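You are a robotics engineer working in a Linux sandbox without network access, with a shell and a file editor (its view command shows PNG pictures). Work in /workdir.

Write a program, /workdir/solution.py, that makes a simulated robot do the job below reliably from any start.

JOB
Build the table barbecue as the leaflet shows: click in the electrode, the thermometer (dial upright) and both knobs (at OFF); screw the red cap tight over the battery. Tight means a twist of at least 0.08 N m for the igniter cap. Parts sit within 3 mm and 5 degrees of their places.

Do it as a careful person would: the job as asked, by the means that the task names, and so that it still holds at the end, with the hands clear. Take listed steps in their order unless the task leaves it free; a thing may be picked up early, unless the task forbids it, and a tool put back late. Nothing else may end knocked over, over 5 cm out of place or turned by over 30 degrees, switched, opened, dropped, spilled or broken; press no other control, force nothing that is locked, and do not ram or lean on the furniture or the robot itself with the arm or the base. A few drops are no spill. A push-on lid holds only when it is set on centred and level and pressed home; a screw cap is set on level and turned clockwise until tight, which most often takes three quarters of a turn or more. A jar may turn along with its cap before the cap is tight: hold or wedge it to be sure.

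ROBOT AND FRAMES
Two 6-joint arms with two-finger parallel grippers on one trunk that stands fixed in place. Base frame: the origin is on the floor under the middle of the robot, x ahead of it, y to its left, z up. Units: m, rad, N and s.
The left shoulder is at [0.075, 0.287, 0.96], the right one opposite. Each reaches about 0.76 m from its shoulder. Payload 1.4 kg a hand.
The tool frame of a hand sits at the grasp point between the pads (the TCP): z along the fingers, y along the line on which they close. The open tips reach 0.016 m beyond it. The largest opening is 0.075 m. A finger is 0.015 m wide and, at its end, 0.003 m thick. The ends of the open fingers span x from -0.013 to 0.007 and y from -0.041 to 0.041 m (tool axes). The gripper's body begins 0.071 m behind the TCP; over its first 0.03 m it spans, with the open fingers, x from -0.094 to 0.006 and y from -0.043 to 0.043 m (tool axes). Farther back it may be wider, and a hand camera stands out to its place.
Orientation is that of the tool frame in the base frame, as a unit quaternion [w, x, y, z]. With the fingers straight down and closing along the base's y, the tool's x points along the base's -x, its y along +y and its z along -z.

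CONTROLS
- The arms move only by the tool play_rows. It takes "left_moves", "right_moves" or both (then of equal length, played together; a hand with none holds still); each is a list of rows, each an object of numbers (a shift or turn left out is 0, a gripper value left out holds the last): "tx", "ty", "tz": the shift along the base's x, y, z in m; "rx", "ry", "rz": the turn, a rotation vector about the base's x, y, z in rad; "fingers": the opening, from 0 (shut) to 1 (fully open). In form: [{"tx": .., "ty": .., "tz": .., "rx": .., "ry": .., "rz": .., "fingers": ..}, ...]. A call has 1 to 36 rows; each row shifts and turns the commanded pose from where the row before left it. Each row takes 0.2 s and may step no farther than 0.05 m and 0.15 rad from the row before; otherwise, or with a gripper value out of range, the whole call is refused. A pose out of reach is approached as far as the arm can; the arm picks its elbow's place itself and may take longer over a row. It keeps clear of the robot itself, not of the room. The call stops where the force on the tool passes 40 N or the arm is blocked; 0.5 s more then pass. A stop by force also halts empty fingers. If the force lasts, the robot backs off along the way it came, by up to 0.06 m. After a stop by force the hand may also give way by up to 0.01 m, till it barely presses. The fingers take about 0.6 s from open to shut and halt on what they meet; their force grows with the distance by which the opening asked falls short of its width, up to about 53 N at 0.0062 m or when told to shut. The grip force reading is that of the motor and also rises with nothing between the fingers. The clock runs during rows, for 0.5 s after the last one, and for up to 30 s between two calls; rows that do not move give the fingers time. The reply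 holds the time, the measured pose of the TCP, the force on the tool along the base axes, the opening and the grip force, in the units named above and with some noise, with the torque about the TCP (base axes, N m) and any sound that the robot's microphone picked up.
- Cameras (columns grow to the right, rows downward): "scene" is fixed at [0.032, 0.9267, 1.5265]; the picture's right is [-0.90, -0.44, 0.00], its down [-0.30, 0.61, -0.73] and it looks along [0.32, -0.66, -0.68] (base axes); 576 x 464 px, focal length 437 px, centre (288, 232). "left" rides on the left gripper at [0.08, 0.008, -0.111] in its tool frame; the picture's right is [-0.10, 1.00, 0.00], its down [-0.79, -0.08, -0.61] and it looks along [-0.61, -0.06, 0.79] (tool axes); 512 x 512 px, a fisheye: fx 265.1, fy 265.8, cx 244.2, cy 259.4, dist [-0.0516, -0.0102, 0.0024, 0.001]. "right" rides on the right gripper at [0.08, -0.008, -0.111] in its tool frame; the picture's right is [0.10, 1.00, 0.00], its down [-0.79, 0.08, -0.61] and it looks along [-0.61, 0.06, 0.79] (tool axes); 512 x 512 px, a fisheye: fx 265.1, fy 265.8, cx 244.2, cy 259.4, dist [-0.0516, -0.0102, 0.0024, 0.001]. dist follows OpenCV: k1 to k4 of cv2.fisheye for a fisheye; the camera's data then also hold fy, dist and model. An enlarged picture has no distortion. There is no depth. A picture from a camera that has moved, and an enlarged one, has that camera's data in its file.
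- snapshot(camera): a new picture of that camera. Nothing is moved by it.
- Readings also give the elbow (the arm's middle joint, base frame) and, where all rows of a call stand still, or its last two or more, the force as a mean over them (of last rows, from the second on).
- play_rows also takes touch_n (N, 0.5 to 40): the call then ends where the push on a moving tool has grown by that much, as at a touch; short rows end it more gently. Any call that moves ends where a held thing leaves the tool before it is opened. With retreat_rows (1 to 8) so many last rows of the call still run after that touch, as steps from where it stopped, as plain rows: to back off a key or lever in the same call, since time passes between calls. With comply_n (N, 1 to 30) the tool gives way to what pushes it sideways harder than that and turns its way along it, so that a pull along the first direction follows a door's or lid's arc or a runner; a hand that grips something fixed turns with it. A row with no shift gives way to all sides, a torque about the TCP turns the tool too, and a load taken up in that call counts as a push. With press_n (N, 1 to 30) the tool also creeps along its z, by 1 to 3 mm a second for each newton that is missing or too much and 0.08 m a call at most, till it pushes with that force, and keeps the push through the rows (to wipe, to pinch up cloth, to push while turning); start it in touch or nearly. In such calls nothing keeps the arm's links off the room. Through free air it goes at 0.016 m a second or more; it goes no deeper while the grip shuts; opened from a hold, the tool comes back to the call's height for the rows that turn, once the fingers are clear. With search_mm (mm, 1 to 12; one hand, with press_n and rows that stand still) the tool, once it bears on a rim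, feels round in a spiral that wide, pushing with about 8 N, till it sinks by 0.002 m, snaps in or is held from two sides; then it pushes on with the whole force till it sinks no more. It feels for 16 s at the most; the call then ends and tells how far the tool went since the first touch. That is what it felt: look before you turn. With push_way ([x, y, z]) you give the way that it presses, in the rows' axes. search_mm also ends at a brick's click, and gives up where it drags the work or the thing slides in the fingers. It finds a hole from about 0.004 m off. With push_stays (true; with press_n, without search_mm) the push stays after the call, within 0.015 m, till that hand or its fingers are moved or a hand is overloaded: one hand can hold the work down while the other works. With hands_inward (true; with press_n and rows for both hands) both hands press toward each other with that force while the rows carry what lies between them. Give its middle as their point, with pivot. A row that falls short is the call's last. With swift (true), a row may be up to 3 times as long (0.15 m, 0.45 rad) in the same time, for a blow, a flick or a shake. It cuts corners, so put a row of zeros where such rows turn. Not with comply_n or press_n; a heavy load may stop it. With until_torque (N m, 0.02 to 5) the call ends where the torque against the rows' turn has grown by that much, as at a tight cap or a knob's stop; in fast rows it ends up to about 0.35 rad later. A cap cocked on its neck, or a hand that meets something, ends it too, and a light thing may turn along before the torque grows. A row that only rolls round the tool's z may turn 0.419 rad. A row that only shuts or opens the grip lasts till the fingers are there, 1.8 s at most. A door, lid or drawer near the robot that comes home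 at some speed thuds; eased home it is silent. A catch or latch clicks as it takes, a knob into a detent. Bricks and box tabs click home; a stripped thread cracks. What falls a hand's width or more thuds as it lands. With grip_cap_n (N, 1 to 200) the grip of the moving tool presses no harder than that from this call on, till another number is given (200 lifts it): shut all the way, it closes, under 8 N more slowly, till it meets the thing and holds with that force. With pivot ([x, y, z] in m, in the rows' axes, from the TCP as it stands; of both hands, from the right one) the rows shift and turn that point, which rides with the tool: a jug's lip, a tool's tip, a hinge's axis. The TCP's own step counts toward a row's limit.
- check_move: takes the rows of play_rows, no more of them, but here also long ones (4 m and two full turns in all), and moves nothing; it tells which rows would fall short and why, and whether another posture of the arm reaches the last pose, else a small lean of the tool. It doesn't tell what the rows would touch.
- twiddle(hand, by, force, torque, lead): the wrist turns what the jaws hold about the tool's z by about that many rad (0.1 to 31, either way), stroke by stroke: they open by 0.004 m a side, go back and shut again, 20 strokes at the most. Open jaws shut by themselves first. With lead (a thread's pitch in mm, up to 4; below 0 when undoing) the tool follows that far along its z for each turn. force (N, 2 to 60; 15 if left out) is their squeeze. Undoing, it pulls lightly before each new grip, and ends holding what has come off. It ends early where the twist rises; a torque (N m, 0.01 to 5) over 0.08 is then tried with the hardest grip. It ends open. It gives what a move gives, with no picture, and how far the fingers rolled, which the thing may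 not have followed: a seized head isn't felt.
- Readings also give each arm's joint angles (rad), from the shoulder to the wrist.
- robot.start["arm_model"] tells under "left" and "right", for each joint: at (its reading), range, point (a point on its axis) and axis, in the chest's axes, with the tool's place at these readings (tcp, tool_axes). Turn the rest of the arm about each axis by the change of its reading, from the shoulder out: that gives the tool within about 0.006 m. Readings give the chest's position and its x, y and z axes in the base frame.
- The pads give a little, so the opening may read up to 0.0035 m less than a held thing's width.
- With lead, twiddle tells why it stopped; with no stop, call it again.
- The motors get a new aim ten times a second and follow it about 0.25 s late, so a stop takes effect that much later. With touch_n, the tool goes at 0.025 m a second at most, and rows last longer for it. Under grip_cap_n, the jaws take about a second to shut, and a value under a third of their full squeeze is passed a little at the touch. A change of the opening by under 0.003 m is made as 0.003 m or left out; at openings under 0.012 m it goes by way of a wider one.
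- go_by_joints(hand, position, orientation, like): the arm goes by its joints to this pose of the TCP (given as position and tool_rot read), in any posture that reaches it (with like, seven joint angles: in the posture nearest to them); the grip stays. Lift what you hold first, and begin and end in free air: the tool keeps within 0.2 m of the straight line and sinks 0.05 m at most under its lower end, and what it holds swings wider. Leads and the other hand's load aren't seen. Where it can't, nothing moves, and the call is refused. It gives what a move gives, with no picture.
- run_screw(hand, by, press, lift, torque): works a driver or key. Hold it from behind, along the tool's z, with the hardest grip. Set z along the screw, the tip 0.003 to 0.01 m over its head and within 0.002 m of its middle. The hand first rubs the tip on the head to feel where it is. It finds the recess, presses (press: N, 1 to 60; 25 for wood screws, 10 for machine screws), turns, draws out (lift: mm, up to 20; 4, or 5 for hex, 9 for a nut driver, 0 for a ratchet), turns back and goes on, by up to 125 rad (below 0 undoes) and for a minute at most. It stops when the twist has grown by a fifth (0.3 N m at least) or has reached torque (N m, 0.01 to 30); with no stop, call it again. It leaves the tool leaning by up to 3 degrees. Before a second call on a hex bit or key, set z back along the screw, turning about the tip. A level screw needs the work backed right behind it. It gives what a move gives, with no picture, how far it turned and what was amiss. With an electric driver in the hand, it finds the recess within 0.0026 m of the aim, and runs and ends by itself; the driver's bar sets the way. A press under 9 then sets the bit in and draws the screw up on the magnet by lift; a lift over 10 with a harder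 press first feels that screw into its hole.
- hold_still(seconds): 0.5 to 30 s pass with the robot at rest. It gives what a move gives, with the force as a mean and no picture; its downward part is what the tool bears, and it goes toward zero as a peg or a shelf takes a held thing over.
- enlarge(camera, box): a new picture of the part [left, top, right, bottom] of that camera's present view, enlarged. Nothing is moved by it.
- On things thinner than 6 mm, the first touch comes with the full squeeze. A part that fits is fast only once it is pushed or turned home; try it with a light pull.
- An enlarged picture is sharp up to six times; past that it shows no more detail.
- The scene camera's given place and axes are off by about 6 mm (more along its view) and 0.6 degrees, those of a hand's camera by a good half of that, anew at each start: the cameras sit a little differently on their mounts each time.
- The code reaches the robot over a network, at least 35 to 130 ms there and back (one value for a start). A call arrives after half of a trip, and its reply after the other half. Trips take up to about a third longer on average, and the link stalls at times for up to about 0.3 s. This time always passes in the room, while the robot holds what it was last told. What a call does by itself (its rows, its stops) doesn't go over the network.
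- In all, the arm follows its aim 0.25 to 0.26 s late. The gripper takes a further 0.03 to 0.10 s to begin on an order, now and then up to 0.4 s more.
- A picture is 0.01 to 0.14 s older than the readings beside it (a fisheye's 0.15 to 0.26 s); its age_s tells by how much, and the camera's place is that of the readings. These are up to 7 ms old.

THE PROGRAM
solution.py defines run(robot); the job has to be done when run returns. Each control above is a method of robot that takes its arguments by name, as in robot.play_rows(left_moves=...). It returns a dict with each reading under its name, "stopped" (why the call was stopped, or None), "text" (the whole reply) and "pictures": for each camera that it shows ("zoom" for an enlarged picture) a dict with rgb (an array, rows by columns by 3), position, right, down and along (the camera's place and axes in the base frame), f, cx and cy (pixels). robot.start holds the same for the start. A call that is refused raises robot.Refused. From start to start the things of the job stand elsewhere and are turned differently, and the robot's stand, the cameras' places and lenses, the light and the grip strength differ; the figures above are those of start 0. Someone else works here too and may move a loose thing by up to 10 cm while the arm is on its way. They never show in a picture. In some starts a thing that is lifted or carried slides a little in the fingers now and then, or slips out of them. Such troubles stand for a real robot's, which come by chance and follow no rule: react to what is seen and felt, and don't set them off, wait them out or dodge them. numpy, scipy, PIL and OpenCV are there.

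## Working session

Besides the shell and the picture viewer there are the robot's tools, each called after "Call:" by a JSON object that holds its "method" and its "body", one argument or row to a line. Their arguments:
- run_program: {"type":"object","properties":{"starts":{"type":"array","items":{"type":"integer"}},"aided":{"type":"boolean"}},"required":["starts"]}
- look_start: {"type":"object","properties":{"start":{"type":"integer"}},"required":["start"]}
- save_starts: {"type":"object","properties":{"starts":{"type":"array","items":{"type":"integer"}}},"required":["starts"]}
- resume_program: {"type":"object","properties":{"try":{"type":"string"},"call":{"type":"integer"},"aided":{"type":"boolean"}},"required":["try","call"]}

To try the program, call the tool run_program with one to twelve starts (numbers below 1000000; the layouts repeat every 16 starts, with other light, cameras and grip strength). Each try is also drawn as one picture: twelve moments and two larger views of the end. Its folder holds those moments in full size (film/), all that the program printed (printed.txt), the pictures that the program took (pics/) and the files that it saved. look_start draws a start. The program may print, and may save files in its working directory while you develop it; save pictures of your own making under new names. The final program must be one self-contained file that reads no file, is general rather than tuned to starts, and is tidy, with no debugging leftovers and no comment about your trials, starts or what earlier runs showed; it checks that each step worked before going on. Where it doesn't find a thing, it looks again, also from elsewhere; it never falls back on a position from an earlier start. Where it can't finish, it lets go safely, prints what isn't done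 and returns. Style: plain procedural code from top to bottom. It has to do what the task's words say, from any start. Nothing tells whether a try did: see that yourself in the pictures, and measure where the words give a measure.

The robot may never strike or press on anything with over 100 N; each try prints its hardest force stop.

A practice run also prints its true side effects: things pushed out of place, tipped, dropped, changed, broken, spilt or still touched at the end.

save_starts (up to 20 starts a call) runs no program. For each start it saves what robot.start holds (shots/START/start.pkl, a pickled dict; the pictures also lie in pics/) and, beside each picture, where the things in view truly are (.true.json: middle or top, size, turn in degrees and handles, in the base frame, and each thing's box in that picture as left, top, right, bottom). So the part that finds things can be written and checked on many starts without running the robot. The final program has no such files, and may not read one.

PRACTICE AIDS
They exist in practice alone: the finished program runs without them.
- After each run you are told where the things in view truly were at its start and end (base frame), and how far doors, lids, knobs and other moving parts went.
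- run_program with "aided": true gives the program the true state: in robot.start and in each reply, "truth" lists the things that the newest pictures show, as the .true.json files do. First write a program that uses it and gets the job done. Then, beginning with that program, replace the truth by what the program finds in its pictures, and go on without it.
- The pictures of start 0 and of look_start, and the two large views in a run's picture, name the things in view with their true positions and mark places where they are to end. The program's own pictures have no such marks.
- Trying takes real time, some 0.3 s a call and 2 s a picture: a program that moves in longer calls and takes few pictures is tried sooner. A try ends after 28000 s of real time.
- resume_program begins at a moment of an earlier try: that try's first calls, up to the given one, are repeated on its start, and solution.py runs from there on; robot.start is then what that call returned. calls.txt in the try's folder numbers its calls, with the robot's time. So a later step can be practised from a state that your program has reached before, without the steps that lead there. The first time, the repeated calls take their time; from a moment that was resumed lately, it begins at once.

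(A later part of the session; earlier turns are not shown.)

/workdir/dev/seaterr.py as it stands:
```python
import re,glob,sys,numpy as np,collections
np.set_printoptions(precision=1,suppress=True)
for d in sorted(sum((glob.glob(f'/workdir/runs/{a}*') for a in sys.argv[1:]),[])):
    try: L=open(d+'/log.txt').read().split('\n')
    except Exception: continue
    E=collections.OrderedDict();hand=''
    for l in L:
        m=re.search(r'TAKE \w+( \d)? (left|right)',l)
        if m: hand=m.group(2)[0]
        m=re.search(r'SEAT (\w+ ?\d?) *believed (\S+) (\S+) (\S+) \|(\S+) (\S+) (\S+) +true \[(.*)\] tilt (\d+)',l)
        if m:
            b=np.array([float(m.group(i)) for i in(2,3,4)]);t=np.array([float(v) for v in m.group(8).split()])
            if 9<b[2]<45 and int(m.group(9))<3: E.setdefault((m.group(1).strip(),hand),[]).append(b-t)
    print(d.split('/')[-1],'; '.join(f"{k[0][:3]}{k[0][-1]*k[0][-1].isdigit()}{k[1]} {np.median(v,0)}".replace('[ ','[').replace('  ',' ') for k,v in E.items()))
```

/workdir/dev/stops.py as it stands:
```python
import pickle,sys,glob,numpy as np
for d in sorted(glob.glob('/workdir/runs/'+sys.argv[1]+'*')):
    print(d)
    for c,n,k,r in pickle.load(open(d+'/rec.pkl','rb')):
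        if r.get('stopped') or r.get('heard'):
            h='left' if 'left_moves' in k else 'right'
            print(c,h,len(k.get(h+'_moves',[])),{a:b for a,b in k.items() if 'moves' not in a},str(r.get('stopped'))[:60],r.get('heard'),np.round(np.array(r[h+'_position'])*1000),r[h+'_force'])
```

View /workdir/runs/046_start52/film.png

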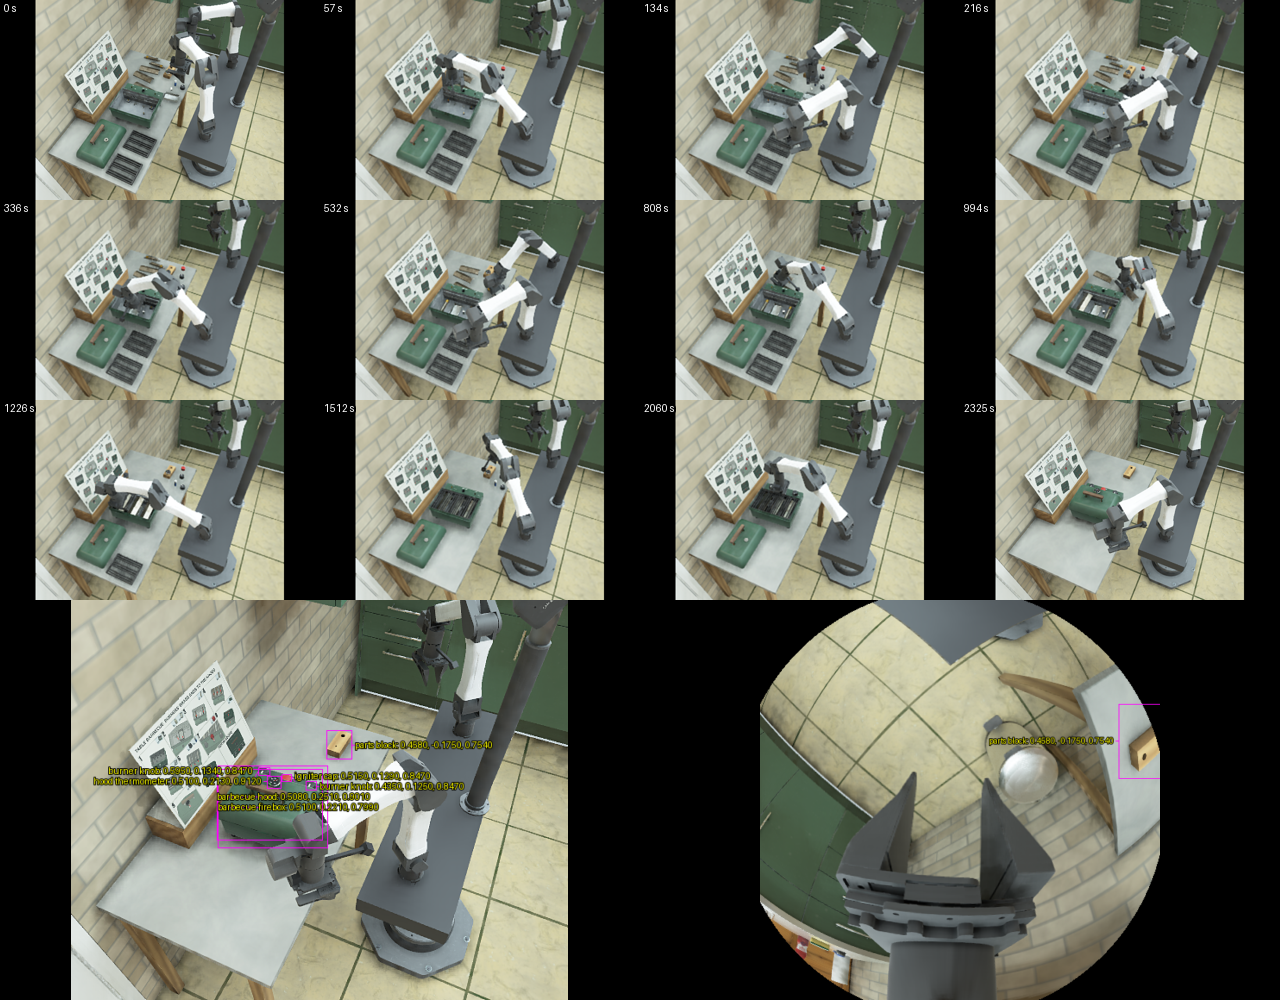

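```bash
cd /workdir; cat dev/ov.sh; dev/ov.sh 046 | cut -c1-170; python dev/stops.py 046; python dev/seaterr.py 046
```

```text
#!/bin/bash
# overview of runs
for d in /workdir/runs/$1*; do b=$(basename $d); echo "== $b"; W=${W:-260} /workdir/lg $b | grep -E 'FOUND|PRINT|LOSE|Error|PUSH|SAVE put|SAVE notf' | sed 's/SAVE put/+/; s/ real [0-9]*//' | awk '/ \+ /{printf "%s(%s) ", $4, $1; next} {print ""; print}' | grep -v '^$'; done
== 046_start52
 29 79 LOSE grate 1
 49 127 FOUND firebox 3/0; hood 2/0; grate 1 2/0; grate 2 2/0; tent 1 2/0; tent 2 1/0; rack 4/90; burner 1 2/0; cup 2/0; thermometer 3/0; knob 1 2/1; battery 1/0; electro
electrode(157) cup(204) burner(293) 
 453 702 PRINT burner: it does not go in
burner(517) tent(573) 
 588 890 PRINT tent: the hand does not get down to it
 608 918 PRINT tent: the hand does not get down to it
tent(703) tent(791) grate(863) grate(974) knob(1022) knob(1075) battery(1130) cap(1437) hood(1516) thermometer(1562) 
1568 2325 PRINT The barbecue is built.
== 046_start53
 43 94 LOSE battery
 46 99 FOUND firebox 3/0; hood 1/0; tent 1 3/0; rack 4/90; burner 1 4/0; cup 2/0; thermometer 3/1; knob 1 2/1; knob 2 2/0; cap 1/0; battery 4/0; electrode 2/0; tent 2 2/0
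electrode(133) cup(178) burner(224) burner(309) tent(430) tent(480) 
 480 677 PUSH_ASIDE tent 2
tent(615) grate(666) grate(726) knob(771) knob(825) battery(877) cap(1075) hood(1130) thermometer(1209) thermometer(1263) 
1269 1788 PRINT The barbecue is built.
/workdir/runs/046_start52
152 left 15 {'press_n': 20, 'push_way': [0, 0, -1]} None snap [453. 249. 797.] [-0.4, -0.3, 19.8]
1017 left 15 {'press_n': 20, 'push_way': [0, 0, -1]} None snap [593. 133. 853.] [-8.7, 0.6, 20.8]
1070 left 15 {'press_n': 20, 'push_way': [0, 0, -1]} None snap [432. 122. 853.] [2.6, -0.6, 19.2]
1557 left 15 {'press_n': 20, 'push_way': [0, 0, -1]} None snap [509. 212. 933.] [-3.8, -0.8, 17.9]
/workdir/runs/046_start53
128 left 15 {'press_n': 20, 'push_way': [0, 0, -1]} None snap [517. 149. 799.] [-4.7, 1.7, 19.5]
766 left 15 {'press_n': 20, 'push_way': [0, 0, -1]} None snap [396. 170. 858.] [0.4, 1.0, 18.8]
820 right 15 {'press_n': 20, 'push_way': [0, 0, -1]} None snap [404.  18. 858.] [2.1, -3.1, 21.1]
1258 left 15 {'press_n': 20, 'push_way': [0, 0, -1]} None snap [484.  98. 932.] [-3.8, 1.1, 19.3]
046_start52 elel [-0.2 0.1 0.6]; cupl [-0.5 0.1 -1. ]; bur2l [-0.2 -0.5 1.1]; ten3l [0. 0. 0.4]; ten1l [-0.1 -0.1 2. ]; gra2l [0.2 0.5 -0.6]; gra1l [0.2 -2.3 1.1]; kno2l [2.3 1.9 1.1]; kno1l [0.3 0.8 0.1]; batl [0. -0.3 1.7]; capl [0.1 0.7 0.1]; hool [2.5 1.2 -0.5]; thel [1.1 1.5 -0.1]
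046_start53 elel [0.1 0.6 0.1]; cupl [0.7 1.8 -1.6]; bur1r [0.2 1.3 -0.4]; bur2l [0.4 1.7 -0.8]; ten3r [0.5 0.6 0.8]; ten1r [0.8 -0.3 1.3]; ten2l [0.6 0.5 0.4]; gra1l [0.9 1.1 0.7]; gra2l [0.7 1. 0.1]; kno2l [-0.2 2.8 -0.5]; kno1r [0.9 2.1 -0.2]; batr [0.1 0.2 2. ]; capl [0.6 0.3 -1.2]; hool [-0.1 1.2 0.8]; ther [-0.2 -0.3 2. ]; thel [-0.2 -0.3 0.9]
```

```bash
cd /workdir; W=200 ./lg 046_start52 293 460 | head -150
```

```text
 293 496 see burner 1 293 Z True 0.66 174 0.0 -0.4 -0.1 |-0.8 0.5 0.2
 293 496 see burner 1 292 W True 0.59 168 -0.0 0.2 0.3 |-0.0 0.1 -0.0
 293 496 SEAT burner 1 believed 0.1 -0.9 0.5 |-0.8 0.9 -0.1 true [0.7 -0.7 1.] tilt 0 yaw 0
 293 496 friction [0.8 4.9 1. 5. 4.2 4.8] [1.3 3.4 2.2 5. 4.2 4.5]
 293 496 SAVE put burner 1 real 335
 293 496 TAKE burner 2 right cost 3.6
 293 496 TRAVEL right [640. -262. 788.] tilt 30
 293 496 TRAVEL left [220. 480. 970.] tilt 0
 296 508 see burner 2 296 W True 0.64 212 -0.6 -0.6 -0.7 |-0.1 0.1 -0.1
 297 508 see burner 2 297 Z True 0.67 217 0.2 0.1 0.2 |0.1 -0.1 -0.0
 298 510 > [1.1 -2.4 3.5] did [0.9 -3. 1.] at [-0.3 -0.5 -2.7] F [3.5 0.4 -1.] 
 298 510 home_in 1 calls [-1.1 2.5 -3.7] -> [-0.3 -0.5 -2.7] rot [0. 0.3 0.2]
 300 511 see burner 2 300 Z True 0.70 208 0.7 1.0 0.7 |0.1 -0.2 0.0
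 301 513 > [0.7 0.8 -2.2] did [1.3 -0.1 -1.5] at [0.4 -1. 1.1] F [-4.4 -0.2 0.8] 
 301 513 home_in 1 calls [-0.8 -0.9 2.6] -> [0.4 -1. 1.1] rot [-0.2 -0. 0.]
 302 514 > [-0.3 0.6 -4.] did [3.1 0.7 -3.9] at [3.5 -0.3 9.2] F [-4.9 -0.4 0.7] 
 303 515 > [-2.1 0.2 -4.] did [-3.1 -0.2 -5.6] at [0.4 -0.5 3.6] F [-4.5 -0.4 0.7] 
 304 516 > [-0.2 0.3 -4.] w [-1. 0. 0.] did [-2.8 -0.1 -3.7] at [-2.4 -0.6 -0.] F [1.2 -0.5 5.8] 
 304 516 lower 3 calls [0.4 -1. 13.1] -> [-2.4 -0.6 -0.] rot [-0.4 0.6 0.1]
 308 521 see burner 2 308 Z True 0.70 226 0.6 0.3 0.8 |-0.0 -0.4 -0.2
 308 521 held -2.4 0.2 0.0 |0.1 -1.0 0.1
 308 521 friction [0.8 4.9 1. 5. 4.2 4.8] [1.3 3.4 1.7 5. 4.2 4.5]
 308 521 SAVE took burner 2 real 346
 308 521 SET_DOWN burner 2 table [365. 5. 0.]
 308 521 TRAVEL right [359. 8. 786.] tilt 29
 312 528 see firebox 312 W True 0.61 182 -2.0 1.3 -0.4 |0.0 0.2 0.2
 312 528 see burner 2 312 W True 0.65 181 0.1 -0.1 -0.4 |0.1 0.1 0.0
 313 530 > [-3.8 3.5 -0.9] did [-4.1 3.1 -1.8] at [-0.2 -0.5 -0.8] F [0. -0.1 0.9] 
 313 530 home_in 1 calls [4. -3.7 1.] -> [-0.2 -0.5 -0.8] rot [0.1 -0.7 -0.1]
 315 533 > [0.1 0.1 -2.] did [1.4 1. -1.] at [1.2 0.9 14.1] F [-1.6 -2.2 0.2] 
 316 534 > [-0.7 -0.5 -2.] did [0.1 -0. -1.5] at [1.3 0.8 12.6] F [-0. 0. 0.6] 
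 317 536 > [-0.8 -0.5 -2.] did [-1.6 -0.4 -2.7] at [-0.3 0.5 9.9] F [-1.6 -2.1 0.8] 
 318 537 > [0.2 -0.3 -2.] did [0.5 -0.3 -0.3] at [0.2 0.1 9.6] F [-2.2 -2.3 2.8] 
 319 538 > [-0. -0. -2.] did [0.1 -0.1 -0.] at [0.3 -0. 9.6] F [-3. -2.6 5.9] 
 320 539 > [0. 0. 1.7] did [0. 0.2 -0.1] at [0.3 0.2 9.5] F [0. 0.5 1.] 
 320 539 lower 6 calls [-0.1 -0.2 15.1] -> [0.3 0.2 9.5] rot [-0.5 0.5 0.2]
 320 539 LET_GO burner 2
 324 544 see firebox 324 W True 0.61 179 -1.6 2.5 1.2 |0.2 0.1 0.3
 324 544 see burner 2 324 W True 0.68 214 0.5 -0.8 0.1 |-0.0 -0.0 -0.0
 325 544 see burner 2 325 Z True 0.62 214 0.3 -0.1 0.1 |-0.0 -0.1 0.0
 325 544 friction [0.8 4.9 1. 5. 4.2 4.8] [1.2 3.4 1.2 5. 4.2 4.5]
 325 544 SAVE down burner 2 real 361
 325 544 TAKE burner 2 left cost 1.1
 325 544 TRAVEL left [366. 5. 787.] tilt 5
 325 544 TRAVEL right [230. -490. 890.] tilt 0
 330 556 see firebox 330 W True 0.67 179 0.6 -0.9 0.1 |-0.2 -0.1 0.1
 330 556 see burner 2 330 W True 0.66 263 -0.9 -1.0 0.4 |-0.1 0.0 0.1
 331 556 see burner 2 331 Z True 0.66 261 0.0 -0.1 0.3 |-0.2 0.0 -0.0
 331 556 home_in 0 calls [-0.3 2.2 -1.2] -> [-0.3 2.2 -1.2] rot [0.4 0. 0.2]
 333 559 see burner 2 333 Z True 0.65 256 -0.2 -0.9 0.3 |-0.2 0.0 0.1
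 333 559 home_in 0 calls [0.2 0.9 0.1] -> [0.2 0.9 0.1] rot [0.4 0.2 0.2]
 334 560 > [-0.1 -0.6 -4.] did [1. -1.2 -3.5] at [1.3 -0.2 8.6] F [-2.2 2.2 0.7] 
 335 561 > [-0.8 0.1 -4.] did [-0.4 -0.9 -4.6] at [0.8 -1.1 4.1] F [-2.4 1.9 0.8] 
 336 563 > [-0.5 0.7 -4.] w [-1. 0. -0.] did [-0.1 0.6 -1.7] at [0.7 -0.5 2.3] F [0.5 -0.3 5.1] 
 337 564 > [0. 0. 0.3] did [-0.2 0.1 -0.1] at [0.5 -0.4 2.2] F [-1.4 1.2 5.3] 
 337 564 lower 4 calls [0.2 0.9 12.1] -> [0.5 -0.4 2.2] rot [0.4 0.5 0.1]
 341 569 see burner 2 341 Z True 0.68 214 0.2 -0.9 0.8 |-0.7 -0.3 0.2
 341 569 held 0.3 -0.7 1.4 |0.4 -1.2 -0.2
 341 569 friction [0.8 4.9 1.5 5. 4.2 4.8] [1.2 3.4 1.2 5. 4.2 4.5]
 341 569 SAVE took burner 2 real 372
 341 569 FEED_IN burner 2 roll 0
 341 569 TRAVEL left [431. 248. 919.] tilt 4
 344 575 see firebox 344 W True 0.66 909 -1.3 0.5 -0.6 |0.1 0.2 0.1
 344 575 see burner 2 344 W True 0.62 218 -0.2 -0.1 -0.2 |-0.3 0.5 -0.0
 344 575 SEAT burner 2 believed 2.3 1.0 120.8 |-0.1 0.4 0.3 true [2.6 1.6 121.] tilt 0 yaw 0
 346 578 see firebox 346 W True 0.65 815 -1.3 0.3 -0.6 |0.1 0.2 0.1
 346 578 see burner 2 346 W True 0.63 218 -0.1 -0.1 -0.0 |-0.2 0.1 -0.0
 346 578 SEAT burner 2 believed -0.3 0.2 88.2 |-0.2 0.4 -0.3 true [-0.5 0.8 88.] tilt 0 yaw 0
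 346 578 home_in 0 calls [-0.3 0. -0.8] -> [-0.3 0. -0.8] rot [-0.2 0.4 -0.3]
 348 581 see firebox 348 W True 0.66 593 -1.6 -0.2 -0.8 |0.0 0.2 -0.1
 348 581 see burner 2 348 W True 0.61 209 0.0 -0.1 -0.1 |-0.1 -0.0 0.0
 348 581 SEAT burner 2 believed -0.4 0.4 35.7 |0.0 -0.2 -0.0 true [-0.5 0.8 35.] tilt 0 yaw 0
 348 581 home_in 0 calls [-0.4 0.3 -0.3] -> [-0.4 0.3 -0.3] rot [0. -0.2 -0.]
 349 583 > [0.2 -0.2 -4.] did [0.5 -0.6 -4.3] at [0.1 -0.3 16.4] F [-2. 1. -0.6] 
 350 584 > [-0.1 0.2 -4.] did [0.3 -0.5 -4.2] at [0.5 -0.7 12.2] F [-0.4 0. 0.] 
 351 585 > [-0.3 0.4 -4.] w [-1. 0. -0.] did [-1.5 0.9 -3.8] at [-1. 0.1 8.4] F [-0.2 -0.1 0.5] 
 352 587 > [0.6 -0.1 -4.] w [-1. 0. -0.] did [0.8 0.4 -5.4] at [-0.2 0.6 3.] F [-0.2 -0.1 0.2] 
 353 588 > [0.1 -0.3 -3.5] w [-0.9 0. -0.] did [0.8 -0.3 -2.4] at [0.6 0.3 0.6] F [-0.4 0.1 0.2] 
 353 588 lower 5 calls [-0.4 0.3 20.7] -> [0.6 0.3 0.6] rot [0.3 0.5 0.2]
 354 588 see firebox 354 W True 0.66 511 -0.9 1.1 -0.7 |0.1 0.1 0.2
 354 588 see burner 2 354 W True 0.59 215 0.0 -0.1 -0.0 |-0.1 -0.1 0.0
 354 588 SEAT burner 2 believed 1.4 -0.5 16.1 |0.0 0.3 0.1 true [1.5 -0.3 15.] tilt 0 yaw 0
 355 590 > [-1.2 0.4 -1.7] did [-1.9 0.7 -2.6] at [-0.5 0.3 -0.6] F [-1.1 0.4 0.2] 
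 355 590 home_in 1 calls [1.4 -0.5 2.1] -> [-0.5 0.3 -0.6] rot [0.1 0.8 0.1]
 356 590 see firebox 356 W True 0.65 497 -0.3 0.3 -0.3 |0.0 0.1 0.1
 356 590 see burner 2 356 W True 0.59 212 0.0 -0.1 0.0 |-0.1 -0.1 0.0
 356 590 SEAT burner 2 believed -0.2 0.0 13.6 |-0.0 0.6 0.1 true [0.5 0.7 13.] tilt 0 yaw 0
 356 590 home_in 0 calls [-0.2 -0. -0.4] -> [-0.2 -0. -0.4] rot [-0.1 0.6 0.1]
 357 592 > [0.1 0. -2.5] did [0.8 -0.2 -1.7] at [0.6 -0.2 15.9] F [-2.4 0.4 -0.] 
 358 593 > [-0.4 0.1 -2.5] did [0.9 -0.5 -1.7] at [1.5 -0.7 14.2] F [-0.8 -0.5 0.8] 
 359 594 > [-0.9 0.4 -2.5] did [-1.6 0. -3.7] at [-0.1 -0.6 10.5] F [-2.9 -0.1 0.2] 
 360 595 > [0.1 0.4 -2.5] w [-0.6 0. -0.] did [0.1 -0.2 -1.2] at [-0. -0.8 9.3] F [-0.6 0.2 7.4] 
 360 595 lower 4 calls [-0.2 -0. 17.6] -> [-0. -0.8 9.3] rot [-0.5 1.1 0.2]
 361 595 see firebox 361 W True 0.65 488 0.2 0.1 0.2 |0.0 -0.0 0.0
 361 595 see burner 2 361 W True 0.59 194 -0.0 -0.0 0.0 |-0.0 -0.0 -0.0
 361 595 SEAT burner 2 believed -0.2 -0.9 5.2 |-0.5 1.2 0.2 true [0.5 -0.3 5.] tilt 0 yaw 0
 364 599 see firebox 364 W True 0.63 540 -0.6 -0.1 -0.2 |0.0 0.1 -0.0
 364 599 see burner 2 364 W True 0.58 205 0.0 -0.0 0.0 |-0.1 -0.0 0.0
 364 599 SEAT burner 2 believed 1.7 1.1 15.4 |-0.2 -0.3 0.3 true [2.6 1.6 15.] tilt 0 yaw 0
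 365 601 > [-1.3 -0.9 -1.1] did [-1.7 -0.6 -3.1] at [-0.1 0.6 -1.7] F [-0.4 0.3 -0.1] 
 366 602 > [0.1 -0.4 1.3] did [1.2 -1.1 2.9] at [1.1 -0.5 1.2] F [1. -0.1 -1.8] 
 367 604 > [-0.8 0.4 -0.9] did [-1. 0.9 -0.8] at [0.1 0.4 0.3] F [0. 0.4 0.3] 
 367 604 home_in 3 calls [1.6 1.2 1.4] -> [0.1 0.4 0.3] rot [0.1 -0.2 0.1]
 368 604 see firebox 368 W True 0.63 520 -0.6 0.1 -0.4 |0.0 0.1 -0.0
 368 604 see burner 2 368 W True 0.59 208 0.0 0.0 0.0 |-0.0 -0.0 0.0
 368 604 SEAT burner 2 believed 0.6 0.3 14.7 |0.1 -0.4 0.1 true [0.5 0.7 13.] tilt 0 yaw 0
 368 604 home_in 0 calls [0.6 0.3 0.7] -> [0.6 0.3 0.7] rot [0.1 -0.3 0.1]
 369 606 > [-0.4 -0.2 -2.5] did [1. -0.7 -3.1] at [1.6 -0.4 15.6] F [-2.1 0.6 -0.4] 
 370 607 > [-1. 0.2 -2.5] did [-0. -0.5 -0.1] at [1.6 -0.9 15.5] F [-0.4 -0.3 1.2] 
 371 608 > [-0. 0. -2.5] did [-2. 0.7 -4.2] at [-0.4 -0.3 11.3] F [-2.2 0.4 0.4] 
 372 610 > [0.2 0.2 -2.5] w [-0.6 0. -0.] did [-0.1 0.1 -1.1] at [-0.5 -0.2 10.2] F [0.1 0.6 4.2] 
 373 611 > [0.3 0.1 -2.5] w [-0.6 0. -0.] did [-0.4 -0.3 -0.7] at [-0.9 -0.5 9.5] F [-0.8 1.4 8.1] 
 374 612 > [0. 0. 1.2] did [0.8 -1. -0.4] at [-0. -1.5 9.1] F [1.7 1. 3.1] 
 374 612 lower 6 calls [0.6 0.3 18.7] -> [-0. -1.5 9.1] rot [-0.5 0.2 0.1]
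 375 612 see firebox 375 W True 0.64 491 -0.6 0.1 -0.2 |0.1 0.1 -0.0
 375 612 see burner 2 375 W True 0.56 207 0.0 0.0 0.0 |-0.0 -0.0 0.0
 375 612 SEAT burner 2 believed 0.4 -1.5 5.2 |-0.5 0.1 0.1 true [0.5 -0.3 5.] tilt 0 yaw 0
 378 616 see firebox 378 W True 0.64 520 -0.8 0.3 -0.5 |0.1 0.1 0.0
 378 616 see burner 2 378 W True 0.59 217 0.0 -0.0 -0.0 |-0.0 -0.0 0.0
 378 616 SEAT burner 2 believed -0.3 -0.9 15.7 |-0.0 -0.2 -0.0 true [-0.5 -0.3 15.] tilt 0 yaw 0
 379 618 > [0.2 0.7 -1.3] did [1. 1.3 -1.3] at [0.8 0.4 0.4] F [-0.3 -0.3 0.4] 
 380 619 > [-0.6 -0.3 -0.3] did [-0.6 0.2 -1.5] at [0.2 0.6 -1.] F [-0.5 -0.1 0.7] 
 381 620 > [-0.1 -0.4 0.7] did [1.4 -0.3 1.] at [1.6 0.3 0.] F [1.6 -0.9 -0.9] 
 381 620 home_in 3 calls [-0.2 -0.9 1.7] -> [1.6 0.3 0.] rot [-0. -0.6 -0.]
 382 620 see firebox 382 W True 0.64 499 -0.1 -0.2 0.1 |-0.0 0.0 -0.0
 382 620 see burner 2 382 W True 0.59 209 0.0 -0.0 -0.0 |-0.0 -0.0 0.0
 382 620 SEAT burner 2 believed 1.7 0.3 13.9 |-0.1 -0.6 0.0 true [1.5 0.6 13.] tilt 0 yaw 0
 383 622 > [-1.3 -0.3 0.] did [-1.4 0.6 0.5] at [0.3 1. 0.4] F [2.5 -0.4 -1.] 
 384 623 > [-0.2 -0.7 -0.3] did [0. -0.1 -0.] at [0.3 0.9 0.4] F [2.6 -0.5 -1.2] 
 385 624 > [-0.2 -0.7 -0.3] did [-0.8 -0.5 0.3] at [-0.4 0.5 0.7] F [2.3 -0.5 -1.3] 
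 385 624 home_in 3 calls [1.7 0.4 -0.1] -> [-0.4 0.5 0.7] rot [-0. -0.6 -0.5]
 386 624 see firebox 386 W True 0.63 543 -0.1 -0.2 0.1 |-0.0 0.0 -0.0
 386 624 see burner 2 386 W True 0.59 207 0.0 0.0 0.0 |-0.0 -0.0 0.0
 386 624 SEAT burner 2 believed -0.3 0.7 14.7 |-0.1 -0.7 -0.4 true [-0.4 1.7 13.] tilt 0 yaw 0
 386 624 home_in 0 calls [-0.3 0.7 0.7] -> [-0.3 0.7 0.7] rot [-0. -0.7 -0.4]
 387 626 > [0.2 -0.4 -2.5] did [-0.7 0.3 -4.1] at [-0.9 1. 14.6] F [-1.9 0.7 -0.1] 
 388 628 > [0.6 -0.6 -2.5] did [0.3 -1.8 -2.6] at [-0.6 -0.8 12.] F [-2.8 0.6 0.1] 
 389 629 > [0.4 0.5 -2.5] did [-0.2 0.6 -1.9] at [-0.8 -0.1 10.1] F [-0.3 0.1 0.7] 
 390 630 > [0.5 0.1 -2.5] w [-0.6 0. 0.] did [-0.3 1.1 -0.] at [-1.1 0.9 10.1] F [-3.9 1.6 8.5] 
 391 631 > [0. 0. 1.1] did [0. -0.9 0.2] at [-1.1 0. 10.3] F [-0.1 -0.4 1.4] 
 391 631 lower 5 calls [-0.3 0.7 18.7] -> [-1.1 0. 10.3] rot [0.1 0.7 -0.8]
 392 631 see firebox 392 W True 0.64 494 -0.6 0.6 -0.5 |0.1 0.1 0.1
 392 631 see burner 2 392 W True 0.59 201 0.0 0.0 0.0 |-0.0 -0.0 0.0
 392 631 SEAT burner 2 believed 0.4 -0.4 6.7 |0.0 0.6 -0.8 true [0.5 -0.3 5.] tilt 0 yaw -1
 395 635 see firebox 395 W True 0.63 518 -0.4 -0.6 0.1 |-0.1 0.0 0.0
 395 635 see burner 2 395 W True 0.59 217 0.0 -0.0 -0.0 |-0.0 -0.0 0.0
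 395 635 SEAT burner 2 believed 2.5 -0.5 17.1 |0.0 -0.1 0.1 true [2.5 0.7 16.] tilt 0 yaw 0
 396 637 > [-2.4 0.4 -3.] did [-2.6 1.8 -4.] at [-0.1 1.5 -0.9] F [-1.6 0.6 -0.4] 
 397 638 > [0.1 -1.1 0.7] did [0.2 -1.3 1.7] at [0.1 0.2 0.8] F [2.1 -0.2 -1.2] 
 397 638 home_in 2 calls [2.5 -0.4 3.1] -> [0.1 0.2 0.8] rot [0.2 -0. 0.3]
```

```bash
cd /workdir; cat dev/rt.py; head -5 runs/046_start52/calls.txt | cut -c1-300; ls runs/046_start52; ls runs/046_start52/pics | wc -l; du -sh runs; df -h . | tail -1
```

```text
import glob,pickle,time,sys,json,traceback,os
for _f in sorted(glob.glob('/workdir/src/[a-z]_*.py')): exec(compile(open(_f).read(),_f,'exec'))
exec(open('/workdir/dev/truth.py').read())
np.set_printoptions(precision=1,suppress=True,linewidth=170)
DEV=dict(calls=0,t=0,truth={},depth=0,pic=0,t0=time.time(),seat=None)
def log(*a):
    with open('log.txt','a') as f: print(f"{DEV['calls']:4d} {DEV['t']:5.0f}"+' '*DEV['depth'],*a,file=f)
def fmt(s): return ' '.join(f'{v:.1f}' for v in s[:3]/MM)+' |'+' '.join(f'{v:.1f}' for v in s[3:]/DEG)
class Proxy:
    def __init__(s,r): s.r=r;s.start=r.start;s.Refused=r.Refused
    def __getattr__(s,n):
        def f(**k):
            rep=getattr(s.r,n)(**k);DEV['calls']+=1;DEV['t']=rep.get('time_s',DEV['t']);DEV['last']=rep
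            if rep.get('truth'): DEV['truth']=rep['truth']
            DEV.setdefault('rec',[]).append((DEV['calls'],n,k,{a:b for a,b in rep.items() if a not in('pictures','truth')}))
            if n not in('snapshot','enlarge'):
                h=k.get('hand') or ('left' if 'left_moves' in k else 'right');ex={a:b for a,b in k.items() if 'moves' not in a}
                odd={a:b for a,b in rep.items() if not a.startswith(('left_','right_','chest','stops so','stopped in','hardest')) and 'joints allow' not in a and a not in('text','pictures','time_s','truth') and b}
                DEV['odd']={a:str(b)[:70] for a,b in odd.items() if a!='stopped'};odd={a:str(b)[:90] for a,b in odd.items()}
                if not DEV.get('quiet'): log('.',n[:4],h[0],len(k.get(h+'_moves',[])),ex or '',np.array(rep[h+'_position'])*1000,'F',np.round(rep.get(h+'_mean force',rep[h+'_force']),1),'g',rep[h+'_finger_gap'],odd or '')
            return rep
        return f
def traced(name,show=lambda *a,**k:'',after=None):
    g=globals();f=g[name]
    def w(*a,**k):
        log(name.upper(),show(*a,**k));DEV['depth']+=1
        try:
            r=f(*a,**k)
            if after: after(r,*a,**k)
            return r
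        except Trouble as e: log('TROUBLE',name,e);raise
        finally: DEV['depth']-=1
    g[name]=w
_picture=picture
def flush_picture():
    l=DEV.pop('lens',None)
    if l is None: return
    os.makedirs('ov',exist_ok=True);C=l['C']
    im=l['rgb'].copy();sc=1.5 if 'dist' in l else 1.0
    im=cv2.resize(im,None,fx=sc,fy=sc,interpolation=cv2.INTER_CUBIC)
    for u,col in l['marks']:
        u=(u*sc).astype(int);im[u[:,1],u[:,0]]=col
    if 'dist' in l: im=im[30:560,40:710]
    cv2.imwrite(f"ov/{l['n']:04d}.png",im[...,::-1])
    pickle.dump(l['state'],open(f"ov/{l['n']:04d}.pkl",'wb'))
def state(): return pickle.dumps(dict(NODES=NODES,LOST=LOST,FALLEN=FALLEN,ARMS={h:{k:(v if k!='lens' else {a:b for a,b in v.items() if a not in('rgb','tones')}) for k,v in a.items()} for h,a in ARMS.items()},BELIEF=BELIEF,RIG={k:v for k,v in RIG.items() if k not in('robot','views')}))
def picture(hand,around=None):
    flush_picture();l=_picture(hand,around);l['n']=DEV['calls']
    DEV['lens']=dict(l,C=where(hand+' camera'),marks=[],state=(dict(l,truth=DEV['truth']),state()));return l
_sight=sight
def sight(*a,**k):
    DEV['fit']=r=_sight(*a,**k);return r
_observe=observe
def observe(name,lens,*a,**k):
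    cam=lens['hand']+' camera';before=inverse(where(cam))@where(name);r=_observe(name,lens,*a,**k);f=DEV['fit'];C=where(cam)
    if r is not None:
        log('see',name,lens.get('n'),'W' if 'dist' in lens else 'Z',r,f"{f['score']:.2f} {f['count']}",fmt(step_to(C@before,where(name))))
        if DEV.get('lens',{}).get('n')==lens.get('n'):
            B=inverse(C);e=edge_points(lens,kind_of(name)['mesh'],B@where(name),[(m,B@S) for m,S in in_the_way(name)],3)
            DEV['lens']['marks'].append((e['pixel'],(255,0,0) if not r else (255,255,0) if name in('firebox',) else (255,0,255)))
    return r
def true_rel(name,host):
    T={}
    for n in(name,host):
        c=[t for t in DEV['truth'] if truth_kind(t)==NODES[n]['kind']]
        if not c: return None
        T[n]=min((truth_pose(t) for t in c),key=lambda A:norm(A[:3,3]-(inverse(where('table'))@where(n))[:3,3]))
    return inverse(T[host])@T[name]
def tell(name,seat):
    T=true_rel(name,host_of(name))
    log('SEAT',name,'believed',fmt(seat_error(name,seat)),' true','' if T is None else f"{(T[:3,3]-seat[:3,3])/MM} tilt {tilt_of(T)/DEG:.0f} yaw {wrap(yaw_of(T)-yaw_of(seat))/DEG:.0f}")
def save(tag):
    log('friction',*[ARMS[h]['friction']/DEG*10 for h in HANDS]);flush_picture();os.makedirs('st',exist_ok=True);open(f"st/{DEV['calls']}.pkl",'wb').write(state());log('SAVE',tag,f"real {time.time()-DEV['t0']:.0f}")
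def restore(path):
    d=pickle.load(open(path,'rb'))
    RIG['surveyed']=True
    for k,v in d.items(): globals()[k].update(v)
    for n in things(): NODES[n].setdefault('seat',None);NODES[n].setdefault('astray',False)
    for a in ARMS.values(): a.setdefault('flank',np.zeros(6));a.setdefault('lag',np.zeros(6))
    DEV['calls']=int(os.path.basename(path)[:-4])
traced('travel',lambda h,T,*a,**k:f'{h} {np.round(T[:3,3]*1000)} tilt {180-tilt_of(T)/DEG:.0f}')
traced('take',lambda n,p:f"{n} {p['hand']} cost {p['cost']:.1f}",lambda r,n,p:r and (log('held',fmt(step_to(inverse(p['tool']),NODES[n]['T']))),save('took '+n)))
traced('set_down',lambda n,h,s:f'{n} {h} {s[:3,3]*1000}',lambda r,n,*a:save('down '+n))
traced('feed_in',lambda n,r:n+f' roll {tilt_of(r)/DEG:.0f}')
traced('make_fast',lambda n,s,r:n,lambda r,n,s,_:(tell(n,s),save('put '+n)))
def REPORT_MARKS(n,l,c,m): log('marks',n,l.get('n'),f'facing {c:.2f} peak {m.max()-np.median(m):.2f} at {wrap(m.argmax()*DEG)/DEG:.0f}')
for _n in('push_aside','set_upright','screw_tight','press_home','find_marks','check_seated','lose','search','back_off','recover','find_firebox_anew','reach_back','find_fallen','plan_fetch'): traced(_n,lambda a,*b,**k:a if isinstance(a,(str,list)) else '')
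_print=print
def print(*a,**k):
    if 'file' in k: return _print(*a,**k)
    _print(*a,**k);log('PRINT',*a)
_assemble=assemble
def assemble():
    log('FOUND',*['%s %.0f/%.0f;'%((n,)+truth_error(NODES[n]['kind'],where(n))) for n in things() if n!='stand' and NODES[n]['parent']=='table'],'stand',(where('stand')[:2,3]-ROOM[layout()]-np.array([.0124,.0064]))/MM,'MISSING',missing())
    for h in HANDS: log(h,ARMS[h]['errors'][:9]/DEG,fmt(step_to(ARMS[h]['mount'],NODES[h+' camera']['T'])))
    pickle.dump(DEV.get('cands'),open('cands.pkl','wb'));save('survey');_assemble()
whole=run
_las=look_at_seat
def look_at_seat(n,s,*a,**k): r=_las(n,s,*a,**k);tell(n,s);return r
traced('let_go',lambda n,*a:n)
def _wrap_aim(name):
    f=globals()[name]
    def w(hand,aim,points,*a,**k):
        old=DEV.get('aim');DEV['aim']=aim;c=DEV['calls'];b=offset_to(hand,aim,points);DEV['depth']+=2
        try: r=f(hand,aim,points,*a,**k)
        finally: DEV['depth']-=2;DEV['aim']=old
        log(name,DEV['calls']-c,'calls',-b/MM,'->',-offset_to(hand,aim,points)/MM,'rot',step_to(aim,where(hand))[3:]/DEG);return r
    globals()[name]=w
_wrap_aim('home_in');_wrap_aim('lower')
_shove=shove
def shove(hand,points,move,wrist=(0,0,0)):
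    q0=DEV.get('quiet');DEV['quiet']=True;p=carry(where(hand),points).mean(0);_shove(hand,points,move,wrist);DEV['quiet']=q0;aim=DEV.get('aim')
    log('>',move/MM,*(['w',np.array(wrist)/DEG] if any(wrist) else []),'did',(carry(where(hand),points).mean(0)-p)/MM,*(['at',-offset_to(hand,aim,points)/MM] if aim is not None else []),'F',ARMS[hand]['force'],DEV['odd'] or '')
def aided_start(robot,s):
    begin_belief(robot.start);enter_truth(all_truth(s),s,2)
    for h in HANDS: log('fingers',h,find_own_fingers(h,dict(ARMS[h]['lens'],hand=h)))
    for i,(h,x,y,turn) in enumerate([('left',-.24,0,0),('left',-.37,-.13,-.4),('left',-.36,.28,0),('left',-.22,-.02,-.9),('right',-.25,-.05,.3),('right',-.36,-.2,0),('right',-.17,-.26,0)]):
        travel(h,view_of(h,carry(where('stand'),np.array([x,y,.03])),turn));l=picture(h)
        observe('firebox',l,1,16 if i in(0,4) else 5)
        for k in('grate','hood','cap','knob','cup','tent'):
            for n in things(k): observe(n,l)
        log('fingers',h,find_own_fingers(h,l))
    for h in HANDS: log(h,ARMS[h]['errors'][:9]/DEG,fmt(step_to(ARMS[h]['mount'],NODES[h+' camera']['T'])))
    save('survey')
def dev_run(robot,job):
    RIG['robot']=Proxy(robot);describe_kinds()
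    try: job(RIG['robot'])
    except Exception: log(traceback.format_exc());print(traceback.format_exc()[-60:])
    finally: flush_picture();pickle.dump(DEV.get('rec'),open('rec.pkl','wb'))
def layout(): return int(os.getcwd().split('start')[-1].split('_')[0])%16
def restore_ov(run,n):
    l,st=pickle.load(open(glob.glob(f'/workdir/runs/{run}*')[0]+f'/ov/{n:04d}.pkl','rb'))
    for k,v in pickle.loads(st).items(): globals()[k].update(v)
    DEV['calls']=n

def REPORT_FALLEN(n,b,views,pool):
    k=n.split()[0];log('fallen',n,f"m {b['merit']:.2f} r {b['rank']:.2f} pool {len(pool)} at",mid_of(k,b['T'])/MM,f"tilt {tilt_of(b['T'])/DEG:.0f}",'true',[(t['centre'],t.get('tilt')) for t in DEV['truth'] if truth_kind(t)==k])
    os.makedirs('ov',exist_ok=True);ims=[]
    for v in views:
        l=sharpest(n,b['T'],v);e=edge_points(l,KINDS[k]['mesh'],inverse(l['outlook'][0])@b['T'],[],3);im=l['rgb'].copy();u=e['pixel'].astype(int);im[u[:,1],u[:,0]]=(255,0,255);ims.append(cv2.resize(im,(400,400),interpolation=cv2.INTER_AREA))
    cv2.imwrite(f"ov/fallen{DEV['calls']}.png",np.hstack(ims)[...,::-1])
    pickle.dump((n,[[{a:c for a,c in l.items() if a not in('odds','tones')} for l in v] for v in views],[(r,[v is o for v in views].index(True)) for r,o in pool],state(),DEV['truth']),open(f"ov/fallen{DEV['calls']}.pkl",'wb'))
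def mid_of(k,T): return carry(T,(KINDS[k]['shell']['low']+KINDS[k]['shell']['high'])/2)
def truth_error(k,T):
    TT=[(truth_kind(t),raised(truth_pose(t),.74)) for t in list(DEV['truth'])+all_truth(layout())]
    if things('firebox') and k!='firebox': T=next(A for a,A in TT if a=='firebox')@inverse(where('firebox'))@T
    c=[A for a,A in TT if a==k]
    if not c: return np.nan,np.nan
    A=min(c,key=lambda A:norm(mid_of(k,A)-mid_of(k,T)));lie=abs(A[2,2])<.9
    return norm(mid_of(k,A)-mid_of(k,T))/MM,(np.arccos(np.clip(A[:3,2]@T[:3,2],-1,1)) if KINDS[k]['turns']==ROUND else min(norm(step_to(T,B)[3:]) for B in alike(KINDS[k],A)))/DEG
def REPORT(name,lens,r):
    k=name.split()[0];e,a=truth_error(k,r['T'])
    log('cand',name,lens.get('n'),'Z' if 'box' in lens else 'W',f"m {r['merit']:.2f} s {r['score']:.2f} c {r['colour']:.2f} b {r['bare']:.2f} v {r['shown']:.2f} err {e:.0f} {a:.0f}")
    DEV.setdefault('cands',[]).append(dict(name=name,n=lens.get('n'),zoom='box' in lens,e=e,a=a,**{k:r[k] for k in('merit','score','colour','bare','shown','T','guess')}))
_scan=scan
def scan(h):
    _scan(h);log('stand now',(where('stand')[:2,3]-ROOM[layout()]-np.array([.0124,.0064]))/MM,'missing',len(missing()))

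_choose=choose_part;SKIP=[]
def odd_truth():
    for t in DEV['truth']:
        k=truth_kind(t)
        if k in SEATS:
            T=truth_pose(t)
            if not any(truth_kind(u)==k and norm(truth_pose(u)[:3,3]-T[:3,3])<.004 for u in all_truth(layout())) and not any(NODES[n]['seat'] is not None and norm(middle_of(n)[:2]-T[:2,3])<.03 for n in things(k)): log('TRUE',k,T[:3,3]/MM,'tilt %.0f'%(tilt_of(T)/DEG))
def choose_part(k,s):
    try: return _choose(k,s)
    except Trouble:
        save('notfound');SKIP.append((k,s));raise
_open=open_seats
def open_seats(): return [(k,s) for k,s in _open() if not any(k==a and s is b for a,b in SKIP)]
_survey=survey
def survey(rounds,wanted): _survey(rounds if rounds[0]==0 else rounds[:DEV.get('rounds',1)],wanted)
_scan2=scan
def scan(h):
    _scan2(h)
    if LOST: odd_truth()
1 3.6 s play_rows
2 8.2 s play_rows
3 11.5 s play_rows
4 13.9 s play_rows
5 14.0 s snapshot
calls.txt
cands.pkl
film
film.png
log.txt
ov
pics
printed.txt
rec.pkl
solution.py
st
810
8.9G	runs
/dev/vda        252G   11G   71G  14% /
```

```bash
cd /workdir; W=170 ./lg 046_start52 398 520 | grep -A3 -E ' lower |TROUBLE|RECOVER|FEED|TAKE|SAVE' | grep -E 'lower|SEAT|TROUBLE|RECOVER|FEED|TAKE|SAVE|TRAVEL|SET_D'; echo; W=170 ./lg 046_start52 220 293 | grep -A3 -E ' lower |FEED' | grep -E 'lower|SEAT|FEED|TRAVEL'; grep -n -A22 'def burner' src/c_models.py | head -60
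```

```text
 404 647 lower 6 calls [0.2 0.1 18.9] -> [0.3 -0.7 9.9] rot [0.1 0.7 0.5]
 405 647 SEAT burner 2 believed 0.2 -1.0 6.5 |0.1 0.5 0.5 true [0.5 -0.3 5.] tilt 0 yaw 0
 417 662 lower 5 calls [0.1 0.1 18.1] -> [0.5 0.1 11.8] rot [0.3 0.7 -0.7]
 418 662 SEAT burner 2 believed 0.7 -1.1 7.8 |0.3 0.7 -0.7 true [1.5 -0.3 6.] tilt 0 yaw -1
 427 672 lower 4 calls [0.3 -0.6 18.6] -> [0.5 -1.7 10.2] rot [-0.6 0.3 -0.2]
 428 672 SEAT burner 2 believed 0.0 -0.5 6.0 |-0.6 0.4 -0.2 true [0.5 -0.3 5.] tilt 0 yaw 0
 439 686 lower 5 calls [0.3 -0.1 17.2] -> [-0.2 0.3 11.7] rot [0.3 0.3 0.]
 440 686 SEAT burner 2 believed 0.2 -2.0 7.6 |0.3 0.2 0.0 true [0.4 -1.3 6.] tilt 0 yaw 0
 451 700 lower 5 calls [-0.2 0.2 18.6] -> [0.2 -0.7 14.3] rot [0.6 0.7 -0.5]
 452 700 SEAT burner 2 believed 0.8 1.8 10.4 |-2.0 0.5 -0.4 true [0.6 2.7 11.] tilt 0 yaw -1
 453 702 TROUBLE feed_in it does not go in
 453 702 RECOVER burner
 458 709 TRAVEL left [500. 216. 986.] tilt 11
 469 730 lower 5 calls [-0. -0.1 14.6] -> [0.5 -0. 10.] rot [-0. 0. 0.]
 474 734 SAVE down burner 2 real 493
 474 734 TAKE burner 2 left cost 1.3
 474 734 TRAVEL left [345. 17. 787.] tilt 5
 486 747 lower 5 calls [-0. 0.1 11.5] -> [-0.1 -0. 2.2] rot [0.2 0.3 0.4]
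 490 752 SAVE took burner 2 real 501
 490 752 FEED_IN burner 2 roll 0
 490 752 TRAVEL left [429. 271. 919.] tilt 4
 503 773 lower 6 calls [0.1 -0.2 21.] -> [-0.6 0.2 -1.2] rot [-0.2 1. 0.5]
 504 773 SEAT burner 2 believed 0.3 0.3 14.1 |-0.0 0.7 0.4 true [0.5 0.7 13.] tilt 0 yaw 1
 511 782 lower 7 calls [0.3 0.3 18.1] -> [-1.1 -0.2 4.4] rot [-0.3 0.2 0.4]
 512 782 SEAT burner 2 believed -0.4 -0.2 0.9 |-0.4 -0.0 0.3 true [0.5 -0.3 1.] tilt 0 yaw 1
 517 790 SAVE put burner 2 real 529
 517 790 TAKE tent 2 left cost 3.5
 517 790 TRAVEL left [575. 31. 787.] tilt 30

 230 411 lower 5 calls [1.2 -0.2 14.8] -> [1.4 1.5 9.5] rot [-0. 0.3 0.4]
 251 444 lower 5 calls [-0.4 -0.9 11.8] -> [0.5 -1.2 2.2] rot [0.2 0.8 0.4]
 255 449 FEED_IN burner 1 roll 7
 255 449 TRAVEL left [588. 261. 909.] tilt 24
 275 475 lower 5 calls [0.3 -0.5 20.] -> [-3.3 0.5 0.2] rot [-0.3 0.4 0.3]
 276 475 SEAT burner 1 believed -3.1 0.7 15.4 |-0.3 0.4 0.2 true [-4.3 0.6 13.8] tilt 8 yaw 0
 287 489 lower 8 calls [0.3 0.3 17.4] -> [0.7 0.3 5.4] rot [-0.9 -0.5 0.4]
 288 489 SEAT burner 1 believed 0.4 0.5 0.9 |-0.9 -0.4 0.3 true [-0.3 -0.6 -0.2] tilt 7 yaw 0
96:def burner_pieces():
97-    """The brass end is at -y."""
98-    rings = [lathe([(9.7, 0), (9.7, 1.7), (inner, 1.7), (inner, 0)], "steel", 0, y, True, 16)
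99-             for inner, y in ((4.6, -57), (3.1, 57))]
100-    body = tube([(6.1, -48), (8.2, -45.6), (8.9, -44.2), (8.9, -27.3), (8.2, -27.2), (8.2, 45.6), (6.1, 48)],
101-                ["brown", "brass", "brass", "brass", "brown", "brown"], 13)
102-    return (rings + [block(0, 0, 9.95, 48.6, 0, 3.5, "brown"), body],
103-            [block(0, 0, 10, 48.5, 0, 22, "brown"), block(0, 0, 9.7, 66.7, 0, 3, "steel")])
104-
105-
106-def tent_pieces():
107-    roof = [(0, 22), (-25, 9.6), (-25, 0), (-22.5, 0), (-22.5, 7), (0, 18.5), (22.5, 7), (22.5, 0), (25, 0), (25, 9.6)]
108-    points, faces, paint = prism(roof, -74, 74, "brown")
109-    ends = np.array([(0, 1, 4, 5), (1, 2, 3, 4), (5, 6, 9, 0), (6, 7, 8, 9)])
110-    faces = np.vstack([faces[:10], ends[:, ::-1], ends + 10])
111-    return [(points, faces, paint[:1] * len(faces))], [prism(roof[:3] + roof[-2:], -74, 74, "brown")]
112-
113-
114-def grate_pieces():
115-    ends = [block(0, s * 76.3, 62, 3.2, 0, 13, "iron") for s in (-1, 1)]
116-    bars = [block(x, 0, 2.4, 73.1, 0.8, 12.8, "iron") for x in (-59.7, -48.4, -37, -11.4, 0, 11.4, 37, 48.4, 59.7)]
117-    top_lit = [PAINT_NUMBER["shade"]] * 5 + [PAINT_NUMBER["iron"]]
118-    shadows = [block(x, 0, 12, 75, 0.9, 1, "iron") for x in (-48.4, 0, 48.4)]
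```

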